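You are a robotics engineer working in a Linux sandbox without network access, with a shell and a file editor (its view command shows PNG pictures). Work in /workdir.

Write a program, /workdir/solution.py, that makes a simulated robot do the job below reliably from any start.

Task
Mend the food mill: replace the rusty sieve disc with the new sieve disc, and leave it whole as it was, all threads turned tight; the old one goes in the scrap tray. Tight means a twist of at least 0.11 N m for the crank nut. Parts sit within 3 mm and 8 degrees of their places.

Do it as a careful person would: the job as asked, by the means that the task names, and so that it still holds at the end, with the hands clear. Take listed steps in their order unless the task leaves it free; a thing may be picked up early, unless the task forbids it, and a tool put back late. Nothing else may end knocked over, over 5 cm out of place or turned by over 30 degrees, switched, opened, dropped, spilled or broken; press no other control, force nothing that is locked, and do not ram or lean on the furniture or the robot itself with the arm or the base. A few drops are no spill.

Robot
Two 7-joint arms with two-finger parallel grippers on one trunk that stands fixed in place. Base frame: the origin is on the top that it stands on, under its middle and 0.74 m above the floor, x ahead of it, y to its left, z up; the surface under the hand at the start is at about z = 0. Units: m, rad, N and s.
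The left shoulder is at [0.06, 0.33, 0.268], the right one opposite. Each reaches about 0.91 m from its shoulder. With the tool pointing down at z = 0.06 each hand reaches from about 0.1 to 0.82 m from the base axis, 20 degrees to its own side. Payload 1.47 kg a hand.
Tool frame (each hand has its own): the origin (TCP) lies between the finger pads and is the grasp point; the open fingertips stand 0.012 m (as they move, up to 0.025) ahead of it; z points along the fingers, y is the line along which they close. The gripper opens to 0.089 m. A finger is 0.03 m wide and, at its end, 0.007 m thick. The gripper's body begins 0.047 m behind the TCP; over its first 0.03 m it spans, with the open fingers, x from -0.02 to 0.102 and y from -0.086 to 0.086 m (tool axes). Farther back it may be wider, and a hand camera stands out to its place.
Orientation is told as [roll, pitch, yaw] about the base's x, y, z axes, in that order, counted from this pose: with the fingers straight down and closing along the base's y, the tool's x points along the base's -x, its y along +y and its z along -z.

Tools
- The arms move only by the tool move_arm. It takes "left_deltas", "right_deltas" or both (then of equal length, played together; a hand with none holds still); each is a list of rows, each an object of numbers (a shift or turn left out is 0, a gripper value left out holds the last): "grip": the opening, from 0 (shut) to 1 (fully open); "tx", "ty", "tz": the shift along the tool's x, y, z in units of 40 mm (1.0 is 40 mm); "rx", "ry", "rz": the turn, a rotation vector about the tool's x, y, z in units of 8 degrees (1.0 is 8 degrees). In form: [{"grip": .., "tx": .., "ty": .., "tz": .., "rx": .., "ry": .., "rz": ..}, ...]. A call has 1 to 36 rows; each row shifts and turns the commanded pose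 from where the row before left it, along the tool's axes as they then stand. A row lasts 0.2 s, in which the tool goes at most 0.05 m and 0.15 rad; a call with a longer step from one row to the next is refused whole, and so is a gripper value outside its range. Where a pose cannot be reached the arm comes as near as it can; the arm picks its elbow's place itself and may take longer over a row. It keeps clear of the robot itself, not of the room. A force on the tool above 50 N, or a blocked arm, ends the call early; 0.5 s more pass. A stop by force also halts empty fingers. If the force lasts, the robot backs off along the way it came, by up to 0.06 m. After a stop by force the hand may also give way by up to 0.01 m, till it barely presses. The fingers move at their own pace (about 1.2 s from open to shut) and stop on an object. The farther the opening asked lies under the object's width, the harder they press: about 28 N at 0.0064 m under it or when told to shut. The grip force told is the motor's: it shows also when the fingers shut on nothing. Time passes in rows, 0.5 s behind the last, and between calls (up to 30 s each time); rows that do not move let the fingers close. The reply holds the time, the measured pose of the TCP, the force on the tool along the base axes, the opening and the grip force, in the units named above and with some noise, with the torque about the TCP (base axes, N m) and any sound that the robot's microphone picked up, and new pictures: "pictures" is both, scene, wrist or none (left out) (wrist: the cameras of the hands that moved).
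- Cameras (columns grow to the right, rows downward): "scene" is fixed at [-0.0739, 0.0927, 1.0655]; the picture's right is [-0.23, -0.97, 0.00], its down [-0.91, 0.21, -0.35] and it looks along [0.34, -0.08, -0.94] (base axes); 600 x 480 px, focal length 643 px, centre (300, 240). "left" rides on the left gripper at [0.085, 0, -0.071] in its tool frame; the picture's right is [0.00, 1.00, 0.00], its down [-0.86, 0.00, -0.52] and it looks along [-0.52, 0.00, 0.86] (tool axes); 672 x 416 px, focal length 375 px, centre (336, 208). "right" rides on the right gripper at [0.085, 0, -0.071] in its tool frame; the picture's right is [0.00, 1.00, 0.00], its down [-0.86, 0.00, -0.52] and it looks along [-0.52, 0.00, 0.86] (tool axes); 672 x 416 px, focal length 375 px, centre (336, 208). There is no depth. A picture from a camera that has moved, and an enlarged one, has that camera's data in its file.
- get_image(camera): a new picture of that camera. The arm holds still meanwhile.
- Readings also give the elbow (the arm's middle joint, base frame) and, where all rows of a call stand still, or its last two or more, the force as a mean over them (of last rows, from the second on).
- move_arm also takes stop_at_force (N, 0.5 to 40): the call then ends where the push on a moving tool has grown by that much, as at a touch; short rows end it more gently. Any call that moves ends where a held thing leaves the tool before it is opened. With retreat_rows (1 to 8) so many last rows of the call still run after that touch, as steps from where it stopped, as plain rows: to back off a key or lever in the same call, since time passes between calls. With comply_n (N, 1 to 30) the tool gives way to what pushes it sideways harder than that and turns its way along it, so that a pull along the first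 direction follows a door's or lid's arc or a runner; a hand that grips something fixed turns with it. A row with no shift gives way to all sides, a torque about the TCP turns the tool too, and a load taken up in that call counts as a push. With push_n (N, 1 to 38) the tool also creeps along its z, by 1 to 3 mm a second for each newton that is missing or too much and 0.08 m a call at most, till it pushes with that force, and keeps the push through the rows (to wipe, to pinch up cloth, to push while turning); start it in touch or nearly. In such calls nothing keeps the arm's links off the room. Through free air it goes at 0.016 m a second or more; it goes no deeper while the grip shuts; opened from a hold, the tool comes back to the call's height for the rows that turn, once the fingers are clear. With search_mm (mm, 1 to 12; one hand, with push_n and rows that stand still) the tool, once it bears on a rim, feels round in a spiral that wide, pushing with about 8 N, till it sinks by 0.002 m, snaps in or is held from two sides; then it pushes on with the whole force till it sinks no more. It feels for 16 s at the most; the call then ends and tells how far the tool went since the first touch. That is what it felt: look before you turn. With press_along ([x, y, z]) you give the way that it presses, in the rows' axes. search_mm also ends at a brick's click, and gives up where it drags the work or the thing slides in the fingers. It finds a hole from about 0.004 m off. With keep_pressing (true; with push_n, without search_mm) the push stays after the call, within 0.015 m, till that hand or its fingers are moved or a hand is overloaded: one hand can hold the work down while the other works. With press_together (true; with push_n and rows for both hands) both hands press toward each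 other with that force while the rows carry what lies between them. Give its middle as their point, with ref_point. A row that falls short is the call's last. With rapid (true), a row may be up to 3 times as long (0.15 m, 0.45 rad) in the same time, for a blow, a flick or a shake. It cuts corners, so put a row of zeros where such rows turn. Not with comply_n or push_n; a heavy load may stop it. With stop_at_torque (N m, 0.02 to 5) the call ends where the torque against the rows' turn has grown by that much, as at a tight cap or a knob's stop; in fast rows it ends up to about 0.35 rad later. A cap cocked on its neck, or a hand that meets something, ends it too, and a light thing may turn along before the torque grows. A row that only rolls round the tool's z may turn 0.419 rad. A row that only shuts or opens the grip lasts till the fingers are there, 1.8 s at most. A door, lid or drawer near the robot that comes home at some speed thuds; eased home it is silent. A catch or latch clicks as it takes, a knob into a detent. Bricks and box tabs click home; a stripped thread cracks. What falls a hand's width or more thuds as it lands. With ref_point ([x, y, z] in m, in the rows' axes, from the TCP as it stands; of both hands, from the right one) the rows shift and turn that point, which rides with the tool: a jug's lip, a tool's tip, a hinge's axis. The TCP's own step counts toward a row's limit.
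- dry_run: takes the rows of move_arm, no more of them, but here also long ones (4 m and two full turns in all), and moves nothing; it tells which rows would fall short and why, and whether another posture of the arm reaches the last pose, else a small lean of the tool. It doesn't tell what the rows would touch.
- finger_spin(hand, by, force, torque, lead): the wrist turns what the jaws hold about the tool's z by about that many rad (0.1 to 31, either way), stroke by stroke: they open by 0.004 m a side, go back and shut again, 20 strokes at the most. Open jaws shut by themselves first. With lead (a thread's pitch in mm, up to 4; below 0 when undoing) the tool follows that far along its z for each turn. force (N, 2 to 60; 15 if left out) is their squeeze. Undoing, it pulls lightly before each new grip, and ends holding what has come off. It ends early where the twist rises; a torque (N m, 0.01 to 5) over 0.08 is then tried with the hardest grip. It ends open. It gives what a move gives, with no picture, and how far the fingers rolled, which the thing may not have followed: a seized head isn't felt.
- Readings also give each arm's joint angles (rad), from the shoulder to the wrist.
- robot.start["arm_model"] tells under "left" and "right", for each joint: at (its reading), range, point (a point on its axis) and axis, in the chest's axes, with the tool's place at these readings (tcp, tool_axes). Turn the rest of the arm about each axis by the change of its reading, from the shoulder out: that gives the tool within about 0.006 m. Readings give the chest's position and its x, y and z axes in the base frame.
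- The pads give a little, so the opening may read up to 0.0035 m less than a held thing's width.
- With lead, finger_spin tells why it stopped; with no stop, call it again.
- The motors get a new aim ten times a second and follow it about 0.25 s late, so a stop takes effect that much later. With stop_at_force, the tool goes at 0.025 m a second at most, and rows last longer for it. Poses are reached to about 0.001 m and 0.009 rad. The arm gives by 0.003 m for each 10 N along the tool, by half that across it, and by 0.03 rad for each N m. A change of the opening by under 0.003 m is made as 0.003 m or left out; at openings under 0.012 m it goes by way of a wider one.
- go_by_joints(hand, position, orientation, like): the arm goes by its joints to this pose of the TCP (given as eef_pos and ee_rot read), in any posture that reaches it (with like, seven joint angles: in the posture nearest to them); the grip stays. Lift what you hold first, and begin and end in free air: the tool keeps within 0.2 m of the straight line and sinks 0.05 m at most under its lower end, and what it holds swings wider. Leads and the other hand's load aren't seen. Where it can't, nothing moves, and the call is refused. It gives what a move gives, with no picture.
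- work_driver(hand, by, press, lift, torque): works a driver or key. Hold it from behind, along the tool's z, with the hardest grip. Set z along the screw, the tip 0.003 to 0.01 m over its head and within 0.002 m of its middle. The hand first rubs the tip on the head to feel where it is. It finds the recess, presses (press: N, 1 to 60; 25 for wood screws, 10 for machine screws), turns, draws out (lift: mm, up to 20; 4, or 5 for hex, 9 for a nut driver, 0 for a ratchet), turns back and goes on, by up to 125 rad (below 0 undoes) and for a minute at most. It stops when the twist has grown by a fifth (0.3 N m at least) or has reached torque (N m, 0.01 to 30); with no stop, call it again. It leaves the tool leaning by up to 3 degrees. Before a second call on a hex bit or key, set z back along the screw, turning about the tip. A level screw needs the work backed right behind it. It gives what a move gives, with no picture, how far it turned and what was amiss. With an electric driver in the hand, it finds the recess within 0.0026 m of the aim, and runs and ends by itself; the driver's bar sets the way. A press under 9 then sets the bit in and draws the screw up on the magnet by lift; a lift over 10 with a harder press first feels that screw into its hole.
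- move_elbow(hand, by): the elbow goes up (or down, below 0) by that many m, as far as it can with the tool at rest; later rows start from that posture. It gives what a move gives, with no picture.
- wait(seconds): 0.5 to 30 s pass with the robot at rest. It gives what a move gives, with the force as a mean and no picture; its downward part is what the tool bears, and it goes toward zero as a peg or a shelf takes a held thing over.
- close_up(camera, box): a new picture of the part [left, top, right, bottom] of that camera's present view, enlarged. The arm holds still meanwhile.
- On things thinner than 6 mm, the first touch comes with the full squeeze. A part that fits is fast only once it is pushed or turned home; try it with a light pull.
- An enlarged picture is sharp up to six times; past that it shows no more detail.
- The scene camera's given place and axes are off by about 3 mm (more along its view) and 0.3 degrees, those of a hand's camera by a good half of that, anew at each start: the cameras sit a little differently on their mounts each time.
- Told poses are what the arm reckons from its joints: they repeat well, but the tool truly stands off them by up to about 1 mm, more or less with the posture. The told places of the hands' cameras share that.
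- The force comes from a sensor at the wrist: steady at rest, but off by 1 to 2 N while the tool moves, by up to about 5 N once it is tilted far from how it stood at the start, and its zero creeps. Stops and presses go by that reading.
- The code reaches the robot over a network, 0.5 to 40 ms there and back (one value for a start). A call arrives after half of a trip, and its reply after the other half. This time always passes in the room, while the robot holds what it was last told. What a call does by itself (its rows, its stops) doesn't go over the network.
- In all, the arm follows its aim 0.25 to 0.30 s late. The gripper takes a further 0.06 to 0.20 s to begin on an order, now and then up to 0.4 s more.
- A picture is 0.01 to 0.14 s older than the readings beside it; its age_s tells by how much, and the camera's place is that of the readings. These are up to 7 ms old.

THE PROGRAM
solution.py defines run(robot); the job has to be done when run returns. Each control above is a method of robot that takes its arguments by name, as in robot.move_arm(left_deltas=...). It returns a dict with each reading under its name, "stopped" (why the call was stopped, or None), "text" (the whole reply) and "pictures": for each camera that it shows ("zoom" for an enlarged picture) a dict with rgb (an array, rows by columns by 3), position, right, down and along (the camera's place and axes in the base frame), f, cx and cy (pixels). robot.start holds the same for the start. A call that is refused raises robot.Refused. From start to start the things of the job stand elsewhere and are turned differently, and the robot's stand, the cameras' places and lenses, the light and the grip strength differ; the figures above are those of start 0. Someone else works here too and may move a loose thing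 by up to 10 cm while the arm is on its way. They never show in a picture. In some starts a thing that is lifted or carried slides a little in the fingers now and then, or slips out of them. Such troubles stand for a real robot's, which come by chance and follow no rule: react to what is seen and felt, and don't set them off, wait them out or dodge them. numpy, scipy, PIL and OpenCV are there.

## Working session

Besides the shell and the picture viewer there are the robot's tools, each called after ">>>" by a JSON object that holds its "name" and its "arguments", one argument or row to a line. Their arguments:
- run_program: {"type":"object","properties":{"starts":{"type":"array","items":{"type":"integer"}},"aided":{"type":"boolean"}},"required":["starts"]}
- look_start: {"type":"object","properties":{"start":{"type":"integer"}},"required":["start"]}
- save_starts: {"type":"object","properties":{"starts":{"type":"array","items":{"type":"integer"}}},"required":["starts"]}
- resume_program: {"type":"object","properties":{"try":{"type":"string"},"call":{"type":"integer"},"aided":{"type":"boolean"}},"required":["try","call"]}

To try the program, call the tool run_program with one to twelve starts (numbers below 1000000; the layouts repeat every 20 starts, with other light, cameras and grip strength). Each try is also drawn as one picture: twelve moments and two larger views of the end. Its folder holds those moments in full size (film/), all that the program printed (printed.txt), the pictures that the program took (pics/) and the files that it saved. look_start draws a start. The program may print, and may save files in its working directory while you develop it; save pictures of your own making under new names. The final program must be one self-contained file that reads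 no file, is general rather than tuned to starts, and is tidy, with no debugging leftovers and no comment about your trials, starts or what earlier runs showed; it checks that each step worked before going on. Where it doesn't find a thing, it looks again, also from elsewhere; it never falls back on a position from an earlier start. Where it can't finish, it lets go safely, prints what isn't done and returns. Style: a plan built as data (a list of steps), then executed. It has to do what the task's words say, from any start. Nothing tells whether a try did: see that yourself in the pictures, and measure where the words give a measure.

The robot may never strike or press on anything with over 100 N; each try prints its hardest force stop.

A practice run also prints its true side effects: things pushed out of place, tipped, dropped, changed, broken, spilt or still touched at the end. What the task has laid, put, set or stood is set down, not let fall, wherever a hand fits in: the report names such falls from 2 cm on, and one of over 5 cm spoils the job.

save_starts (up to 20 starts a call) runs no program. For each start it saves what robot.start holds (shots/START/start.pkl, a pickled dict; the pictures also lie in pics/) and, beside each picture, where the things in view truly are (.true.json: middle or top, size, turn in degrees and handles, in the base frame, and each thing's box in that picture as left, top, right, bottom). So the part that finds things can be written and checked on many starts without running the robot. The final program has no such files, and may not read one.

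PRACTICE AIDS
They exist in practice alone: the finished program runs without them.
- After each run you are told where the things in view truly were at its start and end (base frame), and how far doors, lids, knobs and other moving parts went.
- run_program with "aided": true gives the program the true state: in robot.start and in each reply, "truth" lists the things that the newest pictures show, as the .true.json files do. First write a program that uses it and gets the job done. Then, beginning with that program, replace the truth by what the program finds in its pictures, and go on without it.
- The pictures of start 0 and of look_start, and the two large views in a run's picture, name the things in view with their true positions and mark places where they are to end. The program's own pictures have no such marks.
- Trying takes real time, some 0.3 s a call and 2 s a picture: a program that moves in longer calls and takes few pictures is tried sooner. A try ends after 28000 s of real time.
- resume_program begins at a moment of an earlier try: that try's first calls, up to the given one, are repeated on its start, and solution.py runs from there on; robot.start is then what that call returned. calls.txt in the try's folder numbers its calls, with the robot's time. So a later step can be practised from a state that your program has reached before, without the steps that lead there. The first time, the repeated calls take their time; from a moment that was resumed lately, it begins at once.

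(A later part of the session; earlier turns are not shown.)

```bash
cd /workdir; cat src/d_view.py src/e_find.py
```

```text
# ---------------------------------------------------------------- pictures

COLOURS = {     # by the tint: the logarithms of red over green, of blue over green, and of green over the table's
    'any': lambda r, b, g: np.isfinite(g),
    'red': lambda r, b, g: r > 0.5,
    'yellow': lambda r, b, g: (b < -0.4) & (r < 0.4),
    'rust': lambda r, b, g: (r > 0.12) & (r - b > 0.3),
    'grey': lambda r, b, g: (np.abs(r) < 0.2) & (r - b < 0.3),
    'black': lambda r, b, g: (np.abs(r) < 0.22) & (g < 0),
}
DOUBT_WEIGHT = 0.6


def finger_reach(opening):
    """How far the fingertips stand ahead of the TCP."""
    return float(np.interp(opening, [0, 0.02, 0.033, 0.05, 0.07, 0.089], [0.0246, 0.0256, 0.025, 0.0231, 0.019, 0.0126]))


def finger_boxes(opening):
    """Boxes, by two corners in the hand's frame, that enclose the fingers."""
    tip, inner = -finger_reach(opening) - 0.0015, opening / 2 - 0.0005
    boxes = [(0.0165, 0.0095, 0.0, 0.022), (0.0175, 0.016, 0.02, 0.045), (0.0185, 0.033, 0.04, 0.058), (0.0185, 0.06, 0.056, 0.075)]
    return [((-half, side * inner, tip + z0), (half, side * (inner + thick), tip + z1)) for side in (1, -1) for half, thick, z0, z1 in boxes]


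def sample(image, x, y, nearest=False):
    """The image's values at these columns and rows; zero outside."""
    count, width = x.size, 1024
    maps = np.full((2, count // width + 1, width), -9, np.float32)
    maps.reshape(2, -1)[:, :count] = np.clip(x, -9, 9000).ravel(), np.clip(y, -9, 9000).ravel()
    values = cv2.remap(image, maps[0], maps[1], cv2.INTER_NEAREST if nearest else cv2.INTER_LINEAR)
    return values.reshape((-1,) + image.shape[2:])[:count].reshape(x.shape + image.shape[2:])


class View:
    """A picture with its camera. mount is the camera's true place in the frame of its told one."""

    def __init__(self, picture, hand_pose, opening, mount, palette=None):
        rgb = np.asarray(picture['rgb'], np.float32)
        axes = np.array([picture['right'], picture['down'], picture['along']], float).T
        self.told = Pose(np.array(picture['position'], float), Rotation.from_matrix(axes).as_matrix())
        self.camera, self.hand_pose = self.told @ mount, hand_pose
        self.f, self.centre = picture['f'], np.array([picture['cx'], picture['cy']]) - 0.5
        self.tone = cv2.GaussianBlur(np.log(rgb + 25), (0, 0), 0.8)
        red, green, blue = cv2.split(np.log(cv2.GaussianBlur(rgb, (0, 0), 1.2) + 10))
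        self.tint = np.dstack([red - green, blue - green, green])
        self.free = np.ones(rgb.shape[:2], np.uint8)
        for box in finger_boxes(opening):
            corners = self.project(hand_pose.apply(lattice(*box, 1.0)))
            cv2.fillConvexPoly(self.free, cv2.convexHull(corners.astype(np.int32)), 0)
        self.free[:3] = self.free[-3:] = self.free[:, :3] = self.free[:, -3:] = 0
        grey, table = self.palette = palette or self.own_palette()
        self.table = np.linalg.norm(self.tint[..., :2] - table[:2], axis=-1) < 0.45 * np.linalg.norm(table[:2] - grey)
        self.tint -= np.r_[grey, table[2]].astype(np.float32)
        self._fields = {}

    def in_hand_frame(self):
        view = copy.copy(self)
        view.camera = self.hand_pose.inverse() @ self.camera
        return view

    def without(self, others):
        """The view without the edges that the other (shape, pose) account for."""
        view, field = copy.copy(self), self.edge_field().copy()
        for shape, pose in others:
            points, tangents = self.edges(shape, pose, others)
            for a, b in zip(*(self.project(pose.apply(points + way * tangents)).round().astype(int) for way in (-0.003, 0.003))):
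                cv2.line(field, a.tolist(), b.tolist(), (0, 0), 4)
        view._fields = {0.0: field}
        return view

    def project(self, points):
        local = self.camera.inverse().apply(points)
        return self.centre + self.f * local[..., :2] / np.maximum(local[..., 2:], 0.005)

    def pixel_size(self, point):
        return float(np.linalg.norm(point - self.camera.p)) / self.f

    def at(self, image, points):
        pixels = self.project(points)
        return sample(image, pixels[..., 0], pixels[..., 1], nearest=True)

    def sees(self, points):
        return self.at(self.free, points) > 0

    def own_palette(self):
        """The tint of the fingers, which are grey, and the commonest other one: from high above the table, the table's."""
        grey = np.median(self.tint[cv2.erode(1 - self.free, np.ones((25, 25), np.uint8)) > 0][:, :2], axis=0)
        tints = self.tint[self.free > 0][::7]
        tints = tints[np.linalg.norm(tints[:, :2] - grey, axis=1) > 0.18]
        if len(tints) < 500:
            raise Trouble('the table is not in view')
        counts, r, b = np.histogram2d(*tints.T[:2], bins=24, range=[(-1.2, 1.2)] * 2)
        i, j = np.unravel_index(counts.argmax(), counts.shape)
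        return grey, np.median(tints[np.linalg.norm(tints[:, :2] - (r[i] + 0.05, b[j] + 0.05), axis=1) < 0.15], axis=0)

    def shows_table(self, points):
        return self.at(self.free * self.table, points) > 0

    def open_to(self, points, others):
        """Which of the points are in view and not hidden by one of the other (shape, pose)."""
        keep = self.sees(points)
        for shape, pose in others:
            if keep.any():
                keep[keep] = ~shape.hides(pose, points[keep], self.camera.p)
        return keep

    def shows(self, colour, points, others=()):
        """Of the points that can be seen, the share that has this colour."""
        if not COLOURS[colour](*self.at(self.tint, points).T).any():
            return 0.0
        tints = self.at(self.tint, points[self.open_to(points, others)])
        return float(COLOURS[colour](*tints.T).sum() / max(len(tints), 4))

    def edge_field(self, blur=0.0):
        """Per pixel, the edge's direction as a doubled angle, with a length of 0 to 1 for its clearness."""
        if blur not in self._fields:
            if blur:
                self._fields[blur] = cv2.GaussianBlur(self.edge_field(), (0, 0), blur) * float(np.hypot(1, blur / 1.5))
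            else:
                gx, gy = (cv2.Sobel(self.tone, cv2.CV_32F, *order) / 8 for order in ((1, 0), (0, 1)))
                xx, yy, xy = (gx * gx).sum(2), (gy * gy).sum(2), (gx * gy).sum(2)
                weight = self.free / (xx + yy + 0.06 ** 2)
                self._fields[blur] = np.dstack([(xx - yy) * weight, 2 * xy * weight]).astype(np.float32)
        return self._fields[blur]

    def doubt(self, part, blur=0.0):
        """Per pixel, from 0 to 1: how unlike this part it looks."""
        if (part, blur) not in self._fields:
            r, b, g = cv2.split(self.tint)
            if blur:
                doubt = cv2.GaussianBlur(self.doubt(part), (0, 0), blur)
            elif part.colour == 'black':
                doubt = np.clip(np.interp(r - b, (-0.2, -0.1, 0.04, 0.1), (1, 0, 0, 1)) + np.interp(g, (-0.6, -0.25), (0, 1)), 0, 1)
            else:
                doubt = self.table | COLOURS['yellow'](r, b, g) & (g > 0.2)
            self._fields[part, blur] = (doubt * self.free).astype(np.float32)
        return self._fields[part, blur]

    def normals(self, points, tangents):
        pixels = self.project(points)
        along = self.project(points + 1e-4 * tangents) - pixels
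        along /= np.linalg.norm(along, axis=-1, keepdims=True) + 1e-9
        return pixels, np.stack([-along[..., 1], along[..., 0]], -1)

    def edges(self, shape, pose, others=(), in_view=True):
        """The shape's edge points and tangents (own frame) that neither it nor the other (shape, pose) hide."""
        points, tangents = shape.outline(pose, self.camera.p)
        keep = self.sees(pose.apply(points)) if in_view else np.ones(len(points), bool)
        for other, where in [(shape, pose), *others]:
            keep[keep] = ~other.hides(where, pose.apply(points[keep]), self.camera.p)
        return points[keep], tangents[keep]

    def agreement(self, points, tangents, shifts=np.zeros((1, 3)), blur=0.0):
        """For each shift, the sum of how well the picture's edges lie along the given ones (up to 1 each)."""
        _, n = self.normals(points, tangents)
        doubled = np.c_[n[:, 0] ** 2 - n[:, 1] ** 2, 2 * n[:, 0] * n[:, 1]].astype(np.float32).ravel()
        local = self.camera.inverse().apply(points).astype(np.float32)
        shifts = (shifts @ self.camera.R).astype(np.float32)
        sums = []
        for chunk in np.array_split(shifts, len(shifts) // 2000 + 1):
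            x, y, z = (local[None, :, k] + chunk[:, None, k] for k in range(3))
            scale = np.float32(self.f) / np.maximum(z, np.float32(0.005))
            found = sample(self.edge_field(blur), x * scale + float(self.centre[0]), y * scale + float(self.centre[1]))
            sums.append(found.reshape(len(chunk), -1) @ doubled)
        return np.concatenate(sums)

    def likelihoods(self, part, middles, turns, blur):
        """For many poses at once, given by the part's middle and a rotation matrix each: mean agreement less mean doubt."""
        def pixels(x, y):
            return float(self.f) * x + float(self.centre[0]), float(self.f) * y + float(self.centre[1])

        (directions, edges), inner = part.shape.aspects, (part.shape.filling[:20] - part.shape.middle).astype(np.float32)
        middles, turns = self.camera.inverse().apply(middles).astype(np.float32), (self.camera.R.T @ turns).astype(np.float32)
        means = []
        for chunk in np.array_split(np.arange(len(middles)), len(middles) // 2000 + 1):
            aspect = (-np.einsum('ni,nij->nj', middles[chunk], turns[chunk]) @ directions.T).argmax(axis=1)
            points, tangents = np.split(turns[chunk] @ edges[aspect].transpose(0, 2, 1), 2, axis=2)
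            points += middles[chunk, :, None]
            x, y = (points[:, k] / np.maximum(points[:, 2], np.float32(0.005)) for k in (0, 1))
            dx, dy = tangents[:, 0] - x * tangents[:, 2], tangents[:, 1] - y * tangents[:, 2]
            found = sample(self.edge_field(blur), *pixels(x, y))
            agreement = (found[..., 0] * (dy * dy - dx * dx) - found[..., 1] * 2 * dx * dy) / (dx * dx + dy * dy + 1e-6)
            points = turns[chunk] @ inner.T + middles[chunk, :, None]
            doubt = sample(self.doubt(part, blur), *pixels(*(points[:, k] / np.maximum(points[:, 2], np.float32(0.005)) for k in (0, 1))))
            means.append(agreement.mean(axis=1) - DOUBT_WEIGHT * doubt.mean(axis=1))
        return np.concatenate(means)

    def pull(self, points, tangents, reach):
        """Where the picture's edges within reach (pixels) pull these points to: targets, normals, weights."""
        pixels, normals = self.normals(points, tangents)
        offsets = np.arange(-round(2 * reach) - 2, round(2 * reach) + 3) / 2
        across = pixels[:, None] + offsets[None, :, None] * normals[:, None]
        side = np.c_[normals[:, 1], -normals[:, 0]][:, None]
        profile = sum(sample(self.tone, *np.moveaxis(across + k * side, -1, 0)) for k in (-2, -1, 0, 1, 2)) / 5
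        slope = np.linalg.norm(profile[:, 2:] - profile[:, :-2], axis=2)
        before, middle, after = slope[:, :-2], slope[:, 1:-1], slope[:, 2:]
        merit = np.sqrt(middle) * ((middle >= before) & (middle > after)) * np.exp(-(offsets[2:-2] / reach) ** 2)
        best = np.arange(len(pixels)), merit.argmax(axis=1)
        bend = np.minimum((before - 2 * middle + after)[best], -1e-6)
        offset = offsets[2:-2][best[1]] + np.clip(0.5 * (before - after)[best] / bend, -0.5, 0.5) / 2
        clearness = (merit[best] > 0) * middle[best] ** 2 / (middle[best] ** 2 + 0.05 ** 2)
        return pixels + offset[:, None] * normals, normals, np.sqrt(clearness / (1 + (2 * offset / reach) ** 2)) / 2

    def misfit(self, points, pull):
        targets, normals, weights = pull
        return ((self.project(points) - targets) * normals).sum(1) * weights


# ---------------------------------------------------------------- fitting shapes to pictures

FLAT = np.array([0.005, 0.005, 0, 0, 0, 0.1])       # slack of x, y, z and the turns for a thing that stands


def quality(views, shape, pose, others=()):
    """How well the pictures show the shape's edges, from 0 to 1; a shape that is mostly out of view counts less."""
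    total, count = 0.0, 0
    for view in views:
        points, tangents = view.edges(shape, pose, others)
        total += view.agreement(pose.apply(points), tangents @ pose.R.T)[0]
        count += len(points)
    return float(total / max(count, 0.2 * len(shape.points), 16))


def search(views, shape, guesses, span, others=()):
    """Slides each guessed pose over a grid (span: half its sides); gives the best place of each, best first."""
    span = np.array(span, float)
    pixel = min(view.pixel_size(guesses[0].apply(shape.middle)) for view in views)
    places = 40000 / len(guesses) if span.max() > 0.05 else 600
    step = max(1.6 * pixel, 2 * (np.prod(span[span > 0]) / places) ** (1 / np.count_nonzero(span)))
    shifts = np.stack(np.meshgrid(*[np.arange(-round(s / step), round(s / step) + 1) * step for s in span]), -1).reshape(-1, 3)
    found = []
    for pose in guesses:
        scores, count = 0.0, 1
        for view in views:
            points, tangents = view.edges(shape, pose, others, in_view=False)
            blur = round(step / view.pixel_size(pose.apply(shape.middle))) / 2
            scores = scores + view.agreement(pose.apply(points), tangents @ pose.R.T, shifts, blur)
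            count += len(points)
        found.append((scores.max() / count, Pose(pose.p + shifts[scores.argmax()], pose.R)))
    return [pose for _, pose in sorted(found, key=lambda item: -item[0])]


def gauss_newton(misfit, state, slack):
    """One step for the state, whose parts may stray from zero by about slack (0: fixed)."""
    free = np.flatnonzero(slack)
    base = misfit(state)
    columns = np.array([(misfit(state + 1e-5 * np.eye(len(state))[k]) - base) / 1e-5 for k in free]).T
    prior = 1 / np.asarray(slack, float)[free] ** 2
    state = state.copy()
    state[free] -= np.linalg.solve(columns.T @ columns + np.diag(prior), columns.T @ base + prior * state[free])
    return state


def refine(views, shape, guess, slack, others=()):
    """The pose near guess that lays the shape's edges on those of the views."""
    state = np.zeros(6)
    for turn, reach in enumerate((4, 3, 2, 2, 1.5, 1.5)):
        pose = guess.nudged(state, shape.middle)
        if turn % 3 == 0:
            edges = [(view, *view.edges(shape, pose, others)) for view in views]
        pulls = [(view, points, view.pull(pose.apply(points), tangents @ pose.R.T, reach))
                 for view, points, tangents in edges if len(points) >= 10]
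        if not pulls:
            break
        state = gauss_newton(lambda trial: np.concatenate([view.misfit(guess.nudged(trial, shape.middle).apply(points), pull)
                                                           for view, points, pull in pulls]), state, slack)
    return guess.nudged(state, shape.middle)


def locate(views, shape, guesses, span, slack, others=()):
    """Searches round the guesses and refines the best few; gives the best quality with its pose."""
    chosen = []
    for pose in search(views, shape, guesses, span, others):
        if len(chosen) < 4 or len(chosen) < 6 and all(pose.angle_to(other) > 0.3 for other in chosen):
            chosen.append(pose)
    fits = [refine(views, shape, pose, slack, others) for pose in chosen]
    return max(((quality(views, shape, pose, others), pose) for pose in fits), key=lambda item: item[0])


def calibrate(views, centre):
    """From views of the rim with the hand turned different ways: the camera's mount and the rim's centre."""
    def rim_for(state):
        for view in views:
            view.camera = view.told @ Pose(state[:3], turned(state[3:6]))
        return Pose(centre + np.r_[state[6:], 0])

    def misfit(state):
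        rim = rim_for(state)
        return np.concatenate([view.misfit(rim.apply(points), pull) for view, points, pull in pulls])

    rims = [locate([view], RIM, [Pose(centre)], (0.008, 0.008, 0.006), (0.005, 0.005, 0.005, 0.01, 0.01, 0))[1] for view in views]
    state = np.zeros(8)
    for reach in (2, 3, 3, 2, 2, 1.5, 1.5):
        pulls = []
        for view, rim in zip(views, rims):
            points, tangents = view.edges(RIM, rim)
            pulls.append((view, points, view.pull(rim.apply(points), tangents @ rim.R.T, reach)))
        state = gauss_newton(misfit, state, [0.003] * 3 + [0.004] * 3 + [0.01] * 2)
        rims = [rim_for(state)] * len(views)
    return Pose(state[:3], turned(state[3:6])), rims[0].p


# ---------------------------------------------------------------- finding the things

ROBOT_FEET = [(0.06, 0.33), (0.06, -0.33), (0.0, 0.0)]


def find_rim(views, near, span, others=(), depth=0.0):
    """The foot of the mill's axis, within span of near; depth is the doubt about the camera's height."""
    score, pose = locate(views, RIM, [Pose(near)], (span, span, depth), (0.01, 0.01, depth, 0, 0, 0), others)
    note('rim', score, pose.p)  #D
    return at_height(pose.p, 0.0) if score > 0.5 else None


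def find_handle(views, centre, others=()):
    """The yaw of the mill that stands at centre, from its red handle."""
    spine = np.linspace((-0.12, 0, 0.09), (-0.195, 0, 0.09), 16)
    guesses = [Pose.at(centre, yaw) for yaw in np.radians(np.arange(0, 360, 0.75))]
    guesses = [pose for pose in guesses if any(view.shows('red', pose.apply(spine), others) > 0.8 for view in views)]
    if not guesses:
        return None
    pose = refine(views, HANDLE, max(guesses, key=lambda guess: quality(views, HANDLE, guess, others)), (0, 0, 0, 0, 0, 0.1), others)
    note('handle', quality(views, HANDLE, pose, others), np.degrees(pose.yaw))  #D
    return pose.yaw if quality(views, HANDLE, pose, others) > 0.5 else None


def blots(view, thing, near, span):
    """Places round near where something of about the thing's size lies on the bare table, likeliest first."""
    cell = 0.004
    steps = np.arange(-span - thing.radius - 0.03, span + thing.radius + 0.03, cell)
    grid = np.stack(np.meshgrid(near[0] + steps, near[1] + steps, [thing.shape.middle[2]]), -1)[:, :, 0]
    table = view.shows_table(grid).astype(np.float32)
    cover = view.sees(grid) - table
    reach = int((thing.radius + 0.022) / cell)
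    radii = cell * np.hypot(*np.mgrid[-reach:reach + 1, -reach:reach + 1])
    inner, outer = radii < thing.radius, (radii > thing.radius + 0.006) & (radii < thing.radius + 0.022)
    fill, spill, bare = (cv2.filter2D(image, -1, kernel / kernel.sum(), borderType=cv2.BORDER_CONSTANT)
                         for image, kernel in ((cover, inner), (cover, outer), (table, outer)))
    score = cv2.GaussianBlur((fill - spill) / thing.fill, (0, 0), max(1.0, 0.2 * thing.radius / cell))
    peaks = (score >= cv2.dilate(score, np.ones((9, 9)))) & (score > 0.25) & (bare > 0.25)
    peaks &= np.linalg.norm(grid[..., :2] - near[:2], axis=-1) < span
    for foot in ROBOT_FEET:
        peaks &= np.linalg.norm(grid[..., :2] - foot, axis=-1) > 0.09
    return grid[peaks][np.argsort(-score[peaks])][:5]


def yaws_of(thing, step=0.2):
    return np.linspace(0, thing.period, max(1, int(thing.period / step)), endpoint=False)


def about_middle(thing, middle, R):
    return Pose(middle - R @ thing.shape.middle, R)


def find_standing(view, thing, near, span, others=(), expected=None):
    """The quality and the pose of a thing that stands where it is expected, or on the table within span of near."""
    slack = FLAT * [1, 1, 1, 1, 1, thing.period > 0]
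    fits = []
    if expected is not None:
        guesses = [expected.nudged(np.r_[np.zeros(5), yaw], thing.shape.middle) for yaw in ((-0.2, 0, 0.2) if thing.period else (0,))]
        fits.append(locate([view], thing.shape, guesses, (0.012, 0.012, 0), slack, others))
    if not fits or fits[0][0] < thing.least + 0.15:
        reach = max(0.012, 0.4 * thing.radius)
        for middle in blots(view, thing, near, span):
            guesses = [about_middle(thing, middle, turned(yaw * UP)) for yaw in yaws_of(thing)]
            fits.append(locate([view], thing.shape, guesses, (reach, reach, 0), slack, others))
    note('standing', thing.name, [(round(s, 2), p.p.round(3), view.shows(thing.colour, p.apply(thing.patch), others)) for s, p in fits])  #D
    fits = [(score, pose) for score, pose in fits if score > thing.least and view.shows(thing.colour, pose.apply(thing.patch), others) > 0.45]
    return max(fits, key=lambda item: item[0], default=(0, None))


def find_near(views, part, expected, others=(), loose=False):
    """The part's pose at about the expected place, or None. A loose part may also be higher, lower or tipped."""
    slack = FLAT * [1, 1, 1, 1, 1, part.period > 0] + np.array([0, 0, 0.003, 0.03, 0.1, 0]) * loose
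    pitches = (0, 0.12, 0.24, 0.36) if loose and part is CRANK else (expected.lean[1],)
    fits = []
    for turns in (np.arange(-2, 3) * 0.06, yaws_of(part, 0.1)) if part.period else ([0.0],):
        if not fits or fits[0][0] < part.least + 0.1:
            guesses = [Pose.at(expected.p, expected.yaw + turn, pitch) for pitch in pitches for turn in turns]
            fits.append(locate(views, part.shape, guesses, (0.006, 0.006, 0.004 * loose), slack, others))
    score, pose = max(fits, key=lambda fit: fit[0])
    note('near', part.name, score, pose.p * 1e3, np.degrees(pose.yaw), np.degrees(pose.lean), len(fits))  #D
    return pose if score > part.least else None


def find_held(view, part, hold):
    """The part's pose in the hand's frame: as it last was, rolled between the pads, or slid; None if it is not seen."""
    views, twist = [view.in_hand_frame()], 0.04 if part.period else 0
    pivot = hold.inverse().apply(PADS)

    def guesses(start, axis, step, count):
        return [start.nudged(np.r_[0, 0, 0, k * step * axis], pivot) for k in range(-count, count + 1)]

    rolls = guesses(hold, hold.R[:, 2], 0.05, 7 if part.period else 0)
    best = locate(views, part.shape, rolls, (0.004, 0, 0), (0.003, 0.0005, 0.0005, 0.01, 0.04, twist))
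    for count in (5, 18):
        if count == 5 or best[0] < part.least + 0.1:
            swings = [pose for roll in rolls[1::2] or rolls for pose in guesses(roll, np.array([0, 1, 0]), 0.09, count)]
            slid = locate(views, part.shape, swings, (0.012, 0, 0.014), (0.003, 0.0005, 0.003, 0.01, 0.06, twist))
            note('held', part.name, best[0], best[1].p * 1e3, np.degrees(best[1].lean), np.degrees(best[1].yaw - hold.yaw), '|', slid[0], slid[1].p * 1e3, np.degrees(slid[1].lean), np.degrees(slid[1].yaw - hold.yaw))  #D
            best = slid if slid[0] > best[0] + 0.05 else best
    return best[1] if best[0] > part.least else None


def coloured(views, part, points, may_hide=0):
    """Those of the points at which two views or more show the part's colour, and the others do not tell against it."""
    seen = np.array([view.sees(points) for view in views])
    shown = seen & [COLOURS[part.colour](*view.at(view.tint, points).T) & (view.at(view.doubt(part), points) < 0.6) for view in views]
    return points[shown.sum(axis=0) >= np.maximum(2, seen.sum(axis=0) - may_hide)]


def breed(views, part, anchors, on_table):
    """Tries the part in random attitudes with its colour at the anchors, and climbs from the best to a few good poses."""
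    random, shape, count = np.random.default_rng(len(anchors)), part.shape, min(200000, 2000 * len(anchors))
    turns = Rotation.random(count, random_state=random).as_matrix()
    middles = random.choice(anchors, count) + random.uniform(-0.002, 0.002, (count, 3))
    middles += np.einsum('nij,nj->ni', turns, shape.middle - random.choice(part.patch, count))
    if on_table:
        outermost = shape.cloud[ConvexHull(shape.cloud).vertices[::3]] - shape.middle
        middles[:, 2] = -(turns[:, 2].astype(np.float32) @ outermost.T.astype(np.float32)).min(axis=1)

    def scores(middles, turns, spread):
        return sum(np.maximum(-0.1, view.likelihoods(part, middles, turns, round(spread / view.pixel_size(anchors[0])) / 2)) for view in views)

    order = np.argsort(-scores(middles, turns, min(0.008, 0.25 * part.radius)))
    middles, turns = middles[order], turns[order]
    for spread, count in ((0.005, 3000), (0.004, 1500), (0.003, 800), (0.002, 400), (0.0015, 250), (0.001, 150), (0.001, 100)):
        steps = random.normal(0, 0.6 * spread, (count, 24, 6)) * (np.arange(24) > 0)[:, None]
        middles = (middles[:count, None] + steps[:len(middles), :, :3]).reshape(-1, 3)
        turns = turned(steps[:len(turns), :, 3:].reshape(-1, 3) / (0.7 * part.radius)) @ np.repeat(turns[:count], 24, axis=0)
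        found = scores(middles, turns, spread).reshape(-1, 24)
        order = (24 * np.arange(len(found)) + found.argmax(axis=1))[np.argsort(-found.max(axis=1))]
        middles, turns = middles[order], turns[order]
    poses = []
    for middle, R in zip(middles, turns):
        pose = about_middle(part, middle, R)
        if len(poses) < 8 and all(np.linalg.norm(pose.p - other.p) + 0.02 * np.linalg.norm((R - other.R)[:, 2 * (not part.period):]) > 0.006 for other in poses):
            poses.append(pose)
    return poses


def evidence(views, part, pose, others):
    """Like quality, but the part has to be well in view, and what it covers has to look like it."""
    inner, sums = pose.apply(part.shape.filling[:120]), np.zeros(5)
    for view in views:
        points, tangents = view.edges(part.shape, pose, in_view=False)
        points, tangents = pose.apply(points), tangents @ pose.R.T
        single = np.unique(view.project(points) // (0.003 / view.pixel_size(pose.p)), axis=0, return_index=True)[1]
        shown = single[view.open_to(points[single], others)]
        doubts = view.at(view.doubt(part), inner[view.open_to(inner, others)])
        sums += view.agreement(points[shown], tangents[shown])[0], len(shown), len(single) / len(views), doubts.sum(), len(doubts)
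    agreement, shown, whole, doubt, covered = sums
    return agreement / max(shown, 0.5 * min(3, len(views)) * whole, 16) - DOUBT_WEIGHT * doubt / max(covered, 1)


def find_fallen(views, part, near, span, mill, others, guesses=()):
    """The part's pose, however it lies in the mill or on the table within span of near; None if it is not seen."""
    def in_mill(points):
        return np.linalg.norm((points - mill.p)[:, :2], axis=1) < RIM_RADIUS + 0.015

    guesses, whole_views, views = list(guesses), views, [view.without(others) for view in views]
    inside = mill.p + lattice((-0.11, -0.11, 0.035), (0.11, 0.11, 0.14), 0.004)
    outside = at_height(near, 0.0) + lattice((-span, -span, 0.005), (span, span, min(0.06, 2 * part.radius)), 0.005)
    outside = outside[~in_mill(outside) & (np.linalg.norm(mill.inverse().apply(outside)[:, :2] / (0.07, 0.02) + (2.2, 0), axis=1) > 1)]
    outside = outside[np.linalg.norm(outside[:, None, :2] - ROBOT_FEET, axis=2).min(axis=1) > 0.075]
    for anchors, on_table in ((coloured(views, part, inside[in_mill(inside)], may_hide=1), False), (coloured(views, part, outside), True)):
        note('anchors', len(anchors))  #D
        guesses += breed(views, part, anchors, on_table) if len(anchors) else []
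    fits = []
    for guess in guesses:
        pose = refine(whole_views, part.shape, guess, (0.003, 0.003, 0.003, 0.1, 0.1, 0.1), others)
        if pose.apply(part.shape.cloud)[:, 2].min() > -0.005:
            fits.append((evidence(views, part, pose, others), pose))
    note('fallen', part.name, [(round(s, 2), p.p.round(3), round(np.degrees(p.tilt))) for s, p in sorted(fits, key=lambda f: -f[0])[:6]])  #D
    score, pose = max(fits, key=lambda fit: fit[0], default=(0, None))
    return pose if score > 0.25 else None
```

```bash
cd /workdir; cat src/f_hand.py src/g_table.py
```

```text
# ---------------------------------------------------------------- the arms

TO_TOOL = np.array([-1.0, 1.0, -1.0])       # from a hand's axes to its tool's
STILL = {'tx': 0.0}
FULL_OPENING = 0.0888
WRIST_LIMIT = 2.75
BODY_Z, WRIST_Z = 0.047, 0.247              # where the gripper's body begins, and the wrist's middle, over the TCP
CLEAR_Z = 0.145                             # above the mill and all that lies on the table
LOOK_DOWN = 0.45                            # the pitch at which the camera looks about straight down


class Slipped(Trouble):
    """A part has left the fingers."""

    def __init__(self, part, pose):
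        super().__init__(f'the {part.name} slipped out of the fingers')
        self.part, self.pose = part, pose


class OutOfReach(Trouble):
    """The arm fell short of a pose."""


class Link:
    """The robot, with its newest readings."""

    def __init__(self, robot):
        self.robot, self.readings = robot, dict(robot.start)

    def call(self, control, **arguments):
        try:
            reply = getattr(self.robot, control)(**arguments)
        except self.robot.Refused as refusal:
            raise Trouble(f'{control} was refused: {refusal}') from refusal
        self.readings.update(reply)
        log_call(self, control, arguments, reply)  #D
        return reply


def row_between(a, b):
    shift = TO_TOOL * (a.R.T @ (b.p - a.p)) / 0.04
    turn = TO_TOOL * Rotation.from_matrix(a.R.T @ b.R).as_rotvec() / np.radians(8)
    return dict(zip(('tx', 'ty', 'tz', 'rx', 'ry', 'rz'), map(float, np.r_[shift, turn])))


def roll_rows(angle, rate, lead=0.0):
    """Rows that turn about the fingers' axis, anticlockwise from above, and rise by lead for each turn."""
    count = int(np.ceil(abs(angle) / rate))
    return [{'rz': float(-angle / count / np.radians(8)), 'tz': float(-lead * angle / count / (2 * np.pi) / 0.04)} for _ in range(count)]


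def lift_row(by):
    return {'tz': -by / 0.04}


def grip_row(opening):
    return {'grip': float(min(1.0, opening / FULL_OPENING))}


@cache
def hull(opening):
    """Points that fill the fingers and cover the gripper's body and the wrist, in the hand's frame."""
    wrist = [ring(radius, z, 24) for radius, z in ((0.05, 0.13), (0.076, 0.2), (0.11, 0.215), (0.126, 0.25))]
    boxes = finger_boxes(opening) + [((-0.102, -0.086, z), (0.02, 0.086, z)) for z in (BODY_Z, 0.08)]
    return np.vstack([lattice(*box, 0.007) for box in boxes] + wrist)


def fits_round(points, width, opening):
    """Whether the fingers can come down round these points (hand's frame) and shut to the width."""
    x, y, z = points[:, 0], np.abs(points[:, 1]), points[:, 2]
    in_the_way = (x > -0.102) & (x < 0.02) & (y < 0.086) & (z > BODY_Z - 0.003)
    for low, high in finger_boxes(opening)[:4]:
        in_the_way |= (np.abs(x) < high[0]) & (y > width / 2 + 0.002) & (y < high[1]) & (z > low[2])
    return not in_the_way.any()


class Hand:
    """One arm. Its roll is the hand's yaw counted from the line out of its base; the wrist allows 0 to 2 pi."""

    def __init__(self, link, name):
        self.link, self.name = link, name
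        self.side = 1 if name == 'left' else -1
        self.base = np.array([0.06, 0.33 * self.side, 0.0])
        self.mount, self.palette = None, None       # of its camera
        self.part, self.hold = None, None           # what it holds, with that part's pose in its frame
        self.idle_force = 0.0                       # the upward force that it read before it last gripped
        self.gripped_width = 0.0                    # and the opening after that
        self.missed = []                            # poses that it fell short of

    def reading(self, name):
        return self.link.readings[f'{self.name}_{name}']

    @property
    def pose(self):
        return Pose(np.array(self.reading('eef_pos')), Rotation.from_euler('xyz', self.reading('ee_rot')).as_matrix())

    @property
    def opening(self):
        return self.reading('opening')

    @property
    def wrist(self):
        return self.reading('joint angles')[6]

    @property
    def twist(self):
        return self.reading('wrist_torque')[2]

    def bearing(self, point):
        return float(np.arctan2(point[1] - self.base[1], point[0] - self.base[0]))

    def yaw_for(self, point, roll):
        return self.bearing(point) + self.side * roll

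    def roll_for(self, point, yaw):
        return (self.side * (yaw - self.bearing(point))) % (2 * np.pi)

    @property
    def easy_roll(self):
        return float(np.clip(self.wrist + np.pi, 0.9, 5.4))

    def over(self, point, z, roll, pitch=0.0):
        return Pose.at(at_height(point, z), self.yaw_for(point, roll), pitch)

    def room_to_turn(self, direction):
        """How far the wrist can still turn anticlockwise (direction 1) or clockwise (-1)."""
        return WRIST_LIMIT - self.side * direction * self.wrist

    def strain(self, pose):
        """How awkward the pose is for the arm; from 1 on it is hardly in reach."""
        roll = self.roll_for(pose.p, pose.yaw)
        span = np.linalg.norm(pose.backed(WRIST_Z).p - self.base - 0.268 * UP)
        return 0.02 * abs(roll - self.easy_roll) + max(0.0, abs(roll - np.pi) - 2.45) + 10 * max(0.0, 0.22 - span, span - 0.66)

    def discomfort(self, places):
        """How far places on the table lie outside the ring that is easy to reach, or behind the robot's trunk."""
        offsets = (places - self.base) * (1, 1, 0)
        reach = np.linalg.norm(offsets, axis=-1)
        past_trunk = np.linalg.norm(self.base + offsets * np.clip(-(offsets @ self.base) / (reach ** 2 + 1e-9), 0, 1)[..., None], axis=-1)
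        return sum(np.maximum(0, excess) for excess in (0.28 - reach, reach - 0.58, 0.2 - past_trunk, 0.18 - places[..., 0]))

    def play(self, rows, **options):
        """Plays the rows; tells whether a stop that the options ask for ended them."""
        for first in range(0, len(rows), 36):
            stopped = self.link.call('move_arm', **{f'{self.name}_deltas': rows[first:first + 36]}, **options)['stopped']
            if self.part and ('left the tool' in (stopped or '') or self.opening < min(0.008, self.gripped_width - 0.005)):
                part, self.part = self.part, None
                raise Slipped(part, self.pose @ self.hold)
            if stopped and options and 'asked' in stopped:
                return True
            if stopped:
                raise Trouble(stopped)
        return False

    def path(self, a, b, step, most=np.inf):
        """Poses from a to b, the wrist's way round and wide of the arm's own base."""
        sweep, turn = wrap(self.bearing(b.p) - self.bearing(a.p)), wrap(b.yaw - a.yaw)
        if min(a.p[2], b.p[2]) > CLEAR_Z + 0.02:
            turn = min(turn + np.array([-2, 0, 2]) * np.pi,
                       key=lambda t: max(abs(self.wrist + self.side * (t - sweep)), 2.9) + 0.01 * abs(t))

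        def place(share):
            point = a.p + share * (b.p - a.p)
            least = min(0.27, (1 - share) * apart(a.p, self.base) + share * apart(b.p, self.base))
            return point + heading(self.bearing(point)) * max(0.0, least - apart(point, self.base))

        length = 20 * np.linalg.norm(np.diff([place(share) for share in np.linspace(0, 1, 21)], axis=0), axis=1).max()
        count = int(np.clip(np.ceil(max(length / step, (abs(turn) + np.linalg.norm(b.lean - a.lean)) / 0.14)), 1, most))
        return [Pose(place(share), turned((a.yaw + share * turn) * UP) @ turned(a.lean + share * (b.lean - a.lean)))
                for share in np.arange(1, count + 1) / count]

    def rows_through(self, poses):
        return [row_between(a, b) for a, b in zip([self.pose] + poses, poses)]

    def go(self, target, step=0.035, opening=None):
        """Goes to the pose and comes to rest there."""
        rows = self.rows_through(self.path(self.pose, target, step))
        if opening is not None:
            rows[0].update(grip_row(opening))
        self.play(rows + [STILL] * 3)
        if np.linalg.norm(self.pose.p - target.p) > 0.008 or self.pose.angle_to(target) > 0.08:
            self.missed.append(target)
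            raise OutOfReach(f'the {self.name} hand fell short of {target.p.round(3)}')

    def settle(self, target, tolerance):
        for _ in range(5):
            if apart(self.pose.p, target.p) < tolerance and self.pose.angle_to(target) < 0.012:
                return
            self.go(target)

    def feel(self, target, force, slowly=0.01, crawl=0.002):
        """Goes to the pose, at a crawl over the last stretch; tells whether it met a push before."""
        here = self.pose
        way = np.linalg.norm(target.p - here.p)
        near = Pose(target.p + (here.p - target.p) * slowly / way, target.R) if way > slowly else here
        poses = ([] if near is here else self.path(here, near, 0.005)) + self.path(near, target, crawl)
        return self.play(self.rows_through(poses), stop_at_force=force)

    def slide(self, target, force, slowly=0.01):
        """Feels on through a passing drag; tells whether it got there."""
        for _ in range(4):
            before = self.pose.p
            if not self.feel(target, force, slowly):
                return True
            if np.linalg.norm(self.pose.p - before) < 0.002:
                break
        return False

    def lowest(self, R):
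        """How far under the TCP the lowest point of the hand or of its part lies, in this attitude."""
        points = np.vstack([hull(0.04)] + ([self.hold.apply(self.part.shape.cloud)] if self.part else []))
        return float(-(points @ R[2]).min())

    def clear(self, pose):
        """The pose, raised if need be until the hand and its part pass over everything."""
        return Pose(at_height(pose.p, max(pose.p[2], CLEAR_Z + self.lowest(pose.R))), pose.R)

    def rise(self, by_feel=False):
        """Up to the clear height; a hand that leans first draws back along its fingers."""
        if not self.part and self.pose.tilt > 0.2 and self.pose.p[2] < 0.11:
            self.slide(self.pose.backed(0.05), 7, slowly=0.001)
        up = self.clear(self.pose)
        if up.p[2] < self.pose.p[2] + 0.006:
            return
        if not by_feel:
            self.go(up, step=0.02)
        elif not self.slide(up, 7, slowly=0.001):
            raise Trouble(f'the {self.name} hand is caught')

    def route(self, target):
        """Poses at the clear height from here to over the target; a hand that leans far is carried upright."""
        if apart(self.pose.p, target.p) < 0.02 and self.pose.angle_to(target) < 0.3:
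            return []
        first, last = self.clear(self.pose), self.clear(target)
        return [first] + [self.clear(Pose.at(end.p, end.yaw)) for end in (first, last) if end.tilt > 0.5] + [last]

    def reaches(self, *targets):
        """Whether a dry run gets to the first pose and on through the others."""
        if any(apart(pose.p, targets[0].p) < 0.03 and pose.angle_to(targets[0]) < 0.25 for pose in self.missed):
            return False
        stops = [self.pose] + self.route(targets[0]) + list(targets)
        poses = [pose for a, b in zip(stops, stops[1:]) for pose in self.path(a, b, 0.08, most=6)]
        reply = self.link.call('dry_run', **{f'{self.name}_deltas': self.rows_through(poses)})
        return 'fall short' not in reply['text']

    def travel(self, target, opening=None):
        """Goes to the pose over whatever is in the way."""
        if self.route(target):
            self.rise()
        stops = self.route(target)[1:]
        for stop in stops:
            try:
                self.go(stop, opening=opening)
            except OutOfReach:
                self.swing_to(stop)
        if stops and stops[-1].p[2] == target.p[2]:
            return
        if not stops and opening is not None:
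            self.play([grip_row(opening)])
        if target.p[2] < min(self.pose.p[2] - 0.01, self.clear(target).p[2]) and self.feel(target, 6, slowly=0.001):
            raise Trouble(f'the {self.name} hand met something on its way down')
        self.go(target, step=0.02)

    def swing_to(self, target):
        """Reaches the pose in the arm's natural posture, high over the table."""
        self.go(self.clear(self.pose.raised(-0.1)).raised(0.1))
        high = Pose(at_height(target.p, max(target.p[2], self.pose.p[2])), target.R)
        like = [-self.side * self.bearing(target.p), -0.5, 0.0, 2.4, 0.0, 1.3, self.roll_for(target.p, target.yaw) - np.pi]
        try:
            self.link.call('go_by_joints', hand=self.name, position=high.p.tolist(), like=[float(angle) for angle in like],
                           orientation=Rotation.from_matrix(high.R).as_euler('xyz').tolist())
        except Trouble as trouble:
            raise OutOfReach(str(trouble)) from trouble
        self.go(target)

    def rest(self):
        place = self.base + 0.32 * heading(self.side) + 0.36 * UP
        if np.linalg.norm(self.pose.p - place) > 0.03:
            self.travel(self.over(place, place[2], self.easy_roll))

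    def shut_on(self, part, width):
        self.idle_force = self.reading('force')[2]
        self.play([grip_row(0.0)])
        self.gripped_width = self.opening
        if abs(self.opening - width) > 0.0032:
            raise Trouble(f'the fingers shut to {self.opening} m, not on the {part.name}')

    def let_go(self):
        self.part = None
        self.play([grip_row(max(self.opening + 0.016, 0.038 if self.opening > 0.01 else 0.0))])

    def regrip(self, height, direction):
        """Opens a little, winds the wrist back for a stroke in that direction and shuts again at that height."""
        self.play([grip_row(self.gripped_width + 0.01), lift_row(height - self.pose.p[2])]
                  + roll_rows(-direction * self.room_to_turn(-direction), 0.41) + [STILL, grip_row(0.0)])
        if abs(self.opening - self.gripped_width) > 0.004:
            raise Trouble(f'the {self.name} hand lost its grip')

    def tug(self):
        """Pulls a millimetre at a time and reads the force at rest; tells whether what it holds is fast."""
        for count in range(1, 7):
            self.play([lift_row(0.001)] + [STILL] * 3)
            note('tug', self.pose.p[2], self.reading('force'), self.idle_force)  #D
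            if self.reading('force')[2] < self.idle_force - 2.5:
                self.play([lift_row(-0.001 * count)])
                return True
        return False


# ---------------------------------------------------------------- free room on the table

class Table:
    """A map of the places where the bare table, or a thing that is known, has been seen."""
    CELL = 0.01

    def __init__(self):
        self.grid = np.stack(np.meshgrid(np.arange(-0.1, 0.9, self.CELL), np.arange(-0.9, 0.9, self.CELL), [0]), -1)[:, :, 0]
        self.known = np.zeros(self.grid.shape[:2], bool)

    def distance(self, point):
        return np.linalg.norm(self.grid[..., :2] - point[:2], axis=-1)

    def take_in(self, view):
        self.known |= view.shows_table(self.grid) & (self.distance(view.camera.p) < 1.5 * view.camera.p[2])

    def explain(self, circles):
        for centre, radius in circles:
            self.known |= self.distance(centre) < radius + 0.025

    def without_specks(self):
        return cv2.morphologyEx(self.known.astype(np.uint8), cv2.MORPH_CLOSE, np.ones((3, 3), np.uint8))

    def room(self, circles):
        """A function that gives, for points, the distance to the nearest circle or unknown place."""
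        room = cv2.distanceTransform(self.without_specks(), cv2.DIST_L2, 5) * self.CELL
        for centre, radius in circles:
            room = np.minimum(room, self.distance(centre) - radius).astype(np.float32)
        return lambda points: sample(room, *np.moveaxis((points - self.grid[0, 0])[..., :2] / self.CELL, -1, 0))


class Relief:
    """The heights of the known things as seen from above, with ever wider margins. What is unknown may be tall."""
    CELL, TALL = 0.002, 0.27
    MARGINS, COSTS = (0.0, 0.004, 0.012, 0.03), np.array([0.4, 0.05, 0.02, 0.005])

    def __init__(self, table, points):
        self.corner = table.grid[0, 0]
        unknown = 1 - cv2.resize(table.without_specks(), None, fx=table.CELL / self.CELL, fy=table.CELL / self.CELL)
        heights = np.zeros(unknown.shape, np.float32)
        columns, rows = np.clip(np.round(self.cells(points)).astype(int).T, 0, np.array(heights.shape)[::-1, None] - 1)
        np.maximum.at(heights, (rows, columns), points[:, 2])
        heights = cv2.morphologyEx(heights, cv2.MORPH_CLOSE, np.ones((3, 3), np.uint8))
        layers = []
        for margin in self.MARGINS:
            size = 2 * round(margin / self.CELL) + 1
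            layer = np.maximum(heights, unknown * np.float32(self.TALL * (margin > 0.01)))
            layer = cv2.dilate(layer, cv2.getStructuringElement(cv2.MORPH_ELLIPSE, (size, size)))
            layers.append(layer + np.float32(margin) * (layer > 0.005))
        self.layers = np.dstack(layers)

    def cells(self, points):
        return (points - self.corner)[:, :2] / self.CELL

    def crowding(self, points):
        """The cost of a body that fills these points; infinite if it would run into something."""
        if points[:, 2].min() < -0.0005:
            return np.inf
        counts = np.count_nonzero(sample(self.layers, *self.cells(points).T, nearest=True) > points[:, 2:], axis=0)
        return float(self.COSTS @ np.sqrt(counts)) if counts[0] <= 8 else np.inf
```

```bash
cd /workdir; cat src/h_scene.py
```

```text
# ---------------------------------------------------------------- knowing what is where

VIEWPOINTS = [((0.38, 0.30), 0.5), ((0.33, 0.22), 1.4)]     # place, mirrored for the right hand, and roll
MORE_VIEWPOINTS = [((0.36, 0.02), 0.9), ((0.42, 0.42), 2.6), ((0.26, 0.1), 4.4)]
SEARCH_PLACES = [(0.3, 0.0), (0.32, -0.35), (0.32, 0.35), (0.6, -0.3), (0.6, 0.3), (0.25, -0.62), (0.25, 0.62)]


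def stands(pose):
    """Whether a thing stands upright on the table or on the tray's floor."""
    return pose.tilt < 0.12 and pose.p[2] < TRAY_FLOOR + 0.003


class Scene:
    """What is known of the things, and the ways of looking that keep it up to date."""

    def __init__(self, robot):
        link = Link(robot)
        self.left, self.right = Hand(link, 'left'), Hand(link, 'right')
        self.working = None     # the hand in use; the other one rests
        self.table = Table()
        self.mill = None        # its pose, with the origin on the table
        self.seats = {part: Pose(part.seat_z * UP) for part in (OLD_DISC, *STACK)}
        self.fitted = {}        # the parts on the post; their poses, like the seats, in the mill's frame
        self.lying = {}         # the poses of the loose things
        self.lost = {}          # the last known poses of the things that have to be looked for
        self.shunned = []       # places where something unknown lies

    def pose_of(self, thing):
        return self.mill @ self.fitted[thing] if thing in self.fitted else self.lying[thing]

    def forget(self, thing):
        self.fitted.pop(thing, None)
        self.lying.pop(thing, None)

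    def lose(self, thing, pose):
        self.forget(thing)
        self.lost[thing] = pose

    def put(self, thing, pose):
        """Notes where a thing is: on the post, standing, or however it has come to lie."""
        self.forget(thing)
        self.lost.pop(thing, None)
        if apart(pose.p, self.mill.p) < 0.004 and pose.tilt < 0.45 and pose.p[2] > 0.02:
            self.fitted[thing] = self.mill.inverse() @ pose
        elif stands(pose):
            self.lying[thing] = Pose.at(at_height(pose.p, TRAY_FLOOR * self.over_tray(pose.p)), pose.yaw)
        else:
            self.lying[thing] = pose

    def over_tray(self, point, margin=0.0):
        return TRAY in self.lying and bool(np.abs(self.lying[TRAY].inverse().apply(point)[:2]).max() < 0.078 - margin)

    def over_mill(self, point):
        return apart(point, self.mill.p) < RIM_RADIUS + 0.01

    def in_the_way(self, hand, but=None):
        """The shapes, with their poses, that may hide something from this hand's camera."""
        shapes = [(part.shape, self.pose_of(part)) for part in self.fitted if part is not but]
        return shapes + [(RIM, self.mill)] + ([(hand.part.shape, hand.pose @ hand.hold)] if hand.part else [])

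    def footprints(self, tall_only=False):
        circles = [(self.mill.p, RIM_RADIUS if tall_only else 0.11)]
        circles += [(self.mill.apply([-x, 0, 0]), 0.015) for x in (0.11, 0.14, 0.17, 0.195)]
        circles += [(place, 0.02) for place in self.shunned if not tall_only]
        return circles + [(pose.apply(thing.shape.middle), thing.radius) for thing, pose in self.lying.items() if thing is PADDLE or not tall_only]

    def relief(self, but=None):
        self.table.explain(self.footprints())
        clouds = [self.pose_of(thing).apply(thing.shape.cloud) for thing in (*self.fitted, *self.lying) if thing is not but]
        return Relief(self.table, np.vstack(clouds + [self.mill.apply(MILL_CLOUD)]))

    # -------- looking

    def look(self, hand):
        picture = hand.link.call('get_image', camera=hand.name)['pictures'][hand.name]
        view = View(picture, hand.pose, hand.opening, hand.mount or Pose(), hand.palette)
        hand.palette = view.palette
        if not hand.part:
            self.table.take_in(view)
        log_view(self, hand, view)  #D
        return view

    def view_from(self, hand, pose):
        """A view from that pose, or from as near to it as the arm gets."""
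        with suppress(OutOfReach):
            hand.travel(pose, opening=None if hand.part else FULL_OPENING)
        return self.look(hand)

    def overviews(self, hand, viewpoints):
        return (self.view_from(hand, hand.over((x, y * hand.side), 0.42, roll, LOOK_DOWN)) for (x, y), roll in viewpoints)

    def views_round(self, hand, place, z):
        """Three views of the place, from different sides."""
        point = hand.base + np.clip(apart(place, hand.base), 0.26, 0.64) * heading(hand.bearing(place))
        rolls = (1.3, 3.1, 4.9) if hand.easy_roll < np.pi else (4.9, 3.1, 1.3)
        return (self.view_from(hand, hand.over(point, z, roll, 0.15 if z < 0.3 else 0.35)) for roll in rolls)

    def survey(self):
        views, middle = [], np.array([0.32, 0.0, 0.0])
        for viewpoints in (VIEWPOINTS, MORE_VIEWPOINTS):
            for hand in (self.left, self.right):
                self.use(hand, calibrated=False)
                views += self.overviews(hand, viewpoints)
            centre = find_rim(views, middle, 0.4)
            yaw = None if centre is None else find_handle(views, centre)
            found = {thing: max((find_standing(view, thing, middle, 0.6) for view in views), key=lambda fit: fit[0])[1] for thing in (TRAY, NEW_DISC)}
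            if yaw is not None and all(found.values()):
                self.mill, self.lying = Pose.at(centre, yaw), found
                self.table.explain(self.footprints())
                return
        raise Trouble('the mill, the tray and the new disc are not all to be seen')

    def use(self, hand, calibrated=True):
        """Gets the other hand out of the way."""
        (self.left if hand is self.right else self.right).rest()
        self.working = hand
        if calibrated and hand.mount is None:
            self.calibrate(hand)

    def calibrate(self, hand):
        """Looks at the mill's rim from all sides, to learn how the camera sits on the hand."""
        views = []
        for roll, z in ((0.8, 0.24), (2.35, 0.175), (3.9, 0.22), (5.45, 0.175)):
            hand.travel(hand.over(self.mill.p, z, roll), opening=0.05)
            views.append(self.look(hand))
            if self.track_mill(hand, views[-1]) > 0.015:
                raise Trouble('the mill has moved')
        mount, centre = calibrate(views, self.mill.p)
        note('mount', hand.name, mount.p * 1e3, np.degrees(mount.lean), [round(quality([view], RIM, Pose(centre)), 2) for view in views])  #D
        yaw = find_handle(views, centre)
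        if yaw is None or min(quality([view], RIM, Pose(centre)) for view in views) < 0.6:
            raise Trouble('the views of the mill do not agree')
        hand.mount, self.mill = mount, Pose.at(centre, yaw)
        return views

    def study_mill(self):
        """Notes how the crank and the paddle stand, to put them back the same way."""
        hand = self.right
        self.use(hand, calibrated=False)
        views = self.calibrate(hand)
        self.fitted = {part: self.seats[part] for part in (OLD_DISC, NUT)}
        guesses = [self.mill @ Pose.at(CRANK.seat_z * UP, yaw) for yaw in yaws_of(CRANK, 0.08)]
        score, crank = locate(views, CRANK.shape, guesses, (0.002, 0.002, 0), FLAT, self.in_the_way(hand))
        note('crank', score, crank.p, np.degrees(crank.yaw))  #D
        if score < 0.36:
            raise Trouble('the crank is not to be seen on the mill')
        self.fitted[CRANK] = self.seats[CRANK] = Pose.at(CRANK.seat_z * UP, crank.yaw - self.mill.yaw)
        seats = [Pose.at(PADDLE.seat_z * UP, self.seats[CRANK].yaw + k * np.pi / 2) for k in range(4)]
        note('paddle', [round(quality(views, PADDLE.shape, self.mill @ seat, self.in_the_way(hand)), 2) for seat in seats])  #D
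        self.seats[PADDLE] = max(seats, key=lambda seat: quality(views, PADDLE.shape, self.mill @ seat, self.in_the_way(hand)))
        self.fitted[PADDLE] = self.seats[PADDLE]

    def track_mill(self, hand, view):
        """Brings the mill's pose up to date, with more views if need be; tells by how much its place changed."""
        before = self.mill.p
        centre = find_rim([view], before, 0.014, self.in_the_way(hand), depth=0.0 if hand.mount else 0.007)
        if centre is not None:
            yaw = find_handle([view], centre, self.in_the_way(hand))
            self.mill = Pose.at(centre, self.mill.yaw if yaw is None else yaw)
            compare('food mill bowl', self.mill)  #D
            return apart(centre, before)
        for view in chain(self.views_round(hand, before, 0.32), self.overviews(hand, VIEWPOINTS + MORE_VIEWPOINTS)):
            centre = find_rim([view], before, 0.25, self.in_the_way(hand)[-1:])
            yaw = None if centre is None else find_handle([view], centre, self.in_the_way(hand)[-1:])
            if yaw is not None:
                self.mill = Pose.at(centre, yaw)
                return np.inf
        raise Trouble('the mill is not to be seen')

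    def track(self, hand, view, thing):
        """Brings the pose of a standing or fitted thing up to date; tells by how much it changed."""
        if thing in self.fitted:
            return self.track_mill(hand, view)
        before = self.lying[thing]
        _, pose = find_standing(view, thing, before.p, 0.16, self.in_the_way(hand), before)
        if pose is None:
            self.lose(thing, before)
            self.seek(thing)
            return np.inf
        compare(thing.name, pose)  #D
        self.lying[thing] = pose if thing.period else Pose(pose.p, before.R)
        return apart(pose.p, before.p) + (0.03 * abs(wrap(pose.yaw - before.yaw, thing.period)) if thing.period else 0)

    def seek(self, thing):
        """Looks for a lost thing: closely where it was last, and then all over the table."""
        last = self.lost[thing]
        for place, z in [(last.p, 0.24), (last.p, 0.42)] + [(at_height(place, 0.0), 0.42) for place in SEARCH_PLACES]:
            pose = self.look_for(thing, place, z, last)
            if pose is not None and thing is not TRAY and (z > 0.3 or apart(pose.p, place) > 0.07):
                pose = self.look_for(thing, pose.p, 0.24, pose)
            if pose is not None:
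                compare(thing.name, pose)  #D
                self.put(thing, pose)
                return
        raise Trouble(f'the {thing.name} is not to be seen')

    def look_for(self, thing, place, z, guess):
        hand = min((self.left, self.right), key=lambda hand: hand.discomfort(place) + 0.05 * (hand is not self.working) - bool(hand.part))
        self.use(hand)
        views = list(self.views_round(hand, place, z))
        if apart(place, self.mill.p) < 0.1:
            self.track_mill(hand, views[-1])
        return self.make_out(hand, views, thing, place, z, guess)

    def make_out(self, hand, views, thing, place, z, guess):
        for part in (CRANK, PADDLE):        # a knock may have turned them
            if part in self.fitted and apart(place, self.mill.p) < 0.3:
                pose = find_near(views, part, self.pose_of(part), self.in_the_way(hand, but=part), loose=part is CRANK)
                self.fitted[part] = self.mill.inverse() @ pose if pose else self.fitted[part]
        others = self.in_the_way(hand) + [(other.shape, pose) for other, pose in self.lying.items()]
        if thing is TRAY:
            return max((find_standing(view, thing, place, z, others) for view in views), key=lambda fit: fit[0])[1]
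        return find_fallen(views, thing, place, z, self.mill, others, [guess, self.mill @ self.seats[thing]])

    def see_in_place(self, hand, view, part, loose=False):
        """Checks that the part is close to where it should be, and notes where exactly."""
        pose = find_near([view], part, self.pose_of(part), self.in_the_way(hand, but=part), loose)
        if pose is None:
            if part in self.fitted:
                self.lose(part, self.pose_of(part))
            raise Trouble(f'the {part.name} is not where it was expected')
        compare(part.name, pose)  #D
        if part in self.fitted:
            self.fitted[part] = self.mill.inverse() @ pose
        else:
            self.lying[part] = pose
        if part is CRANK and part in self.fitted:       # the paddle turns with it
            self.fitted[PADDLE] = Pose.at(PADDLE.seat_z * UP, self.fitted[CRANK].yaw + self.seats[PADDLE].yaw - self.seats[CRANK].yaw)
        return pose

    def see_hold(self, hand, view):
        """Notes how the part sits in the fingers; tells whether it could be seen."""
        hold = find_held(view, hand.part, hand.hold)
        hand.hold = hold or hand.hold
        compare(hand.part.name, hold and hand.pose @ hold)  #D
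        return hold is not None
```

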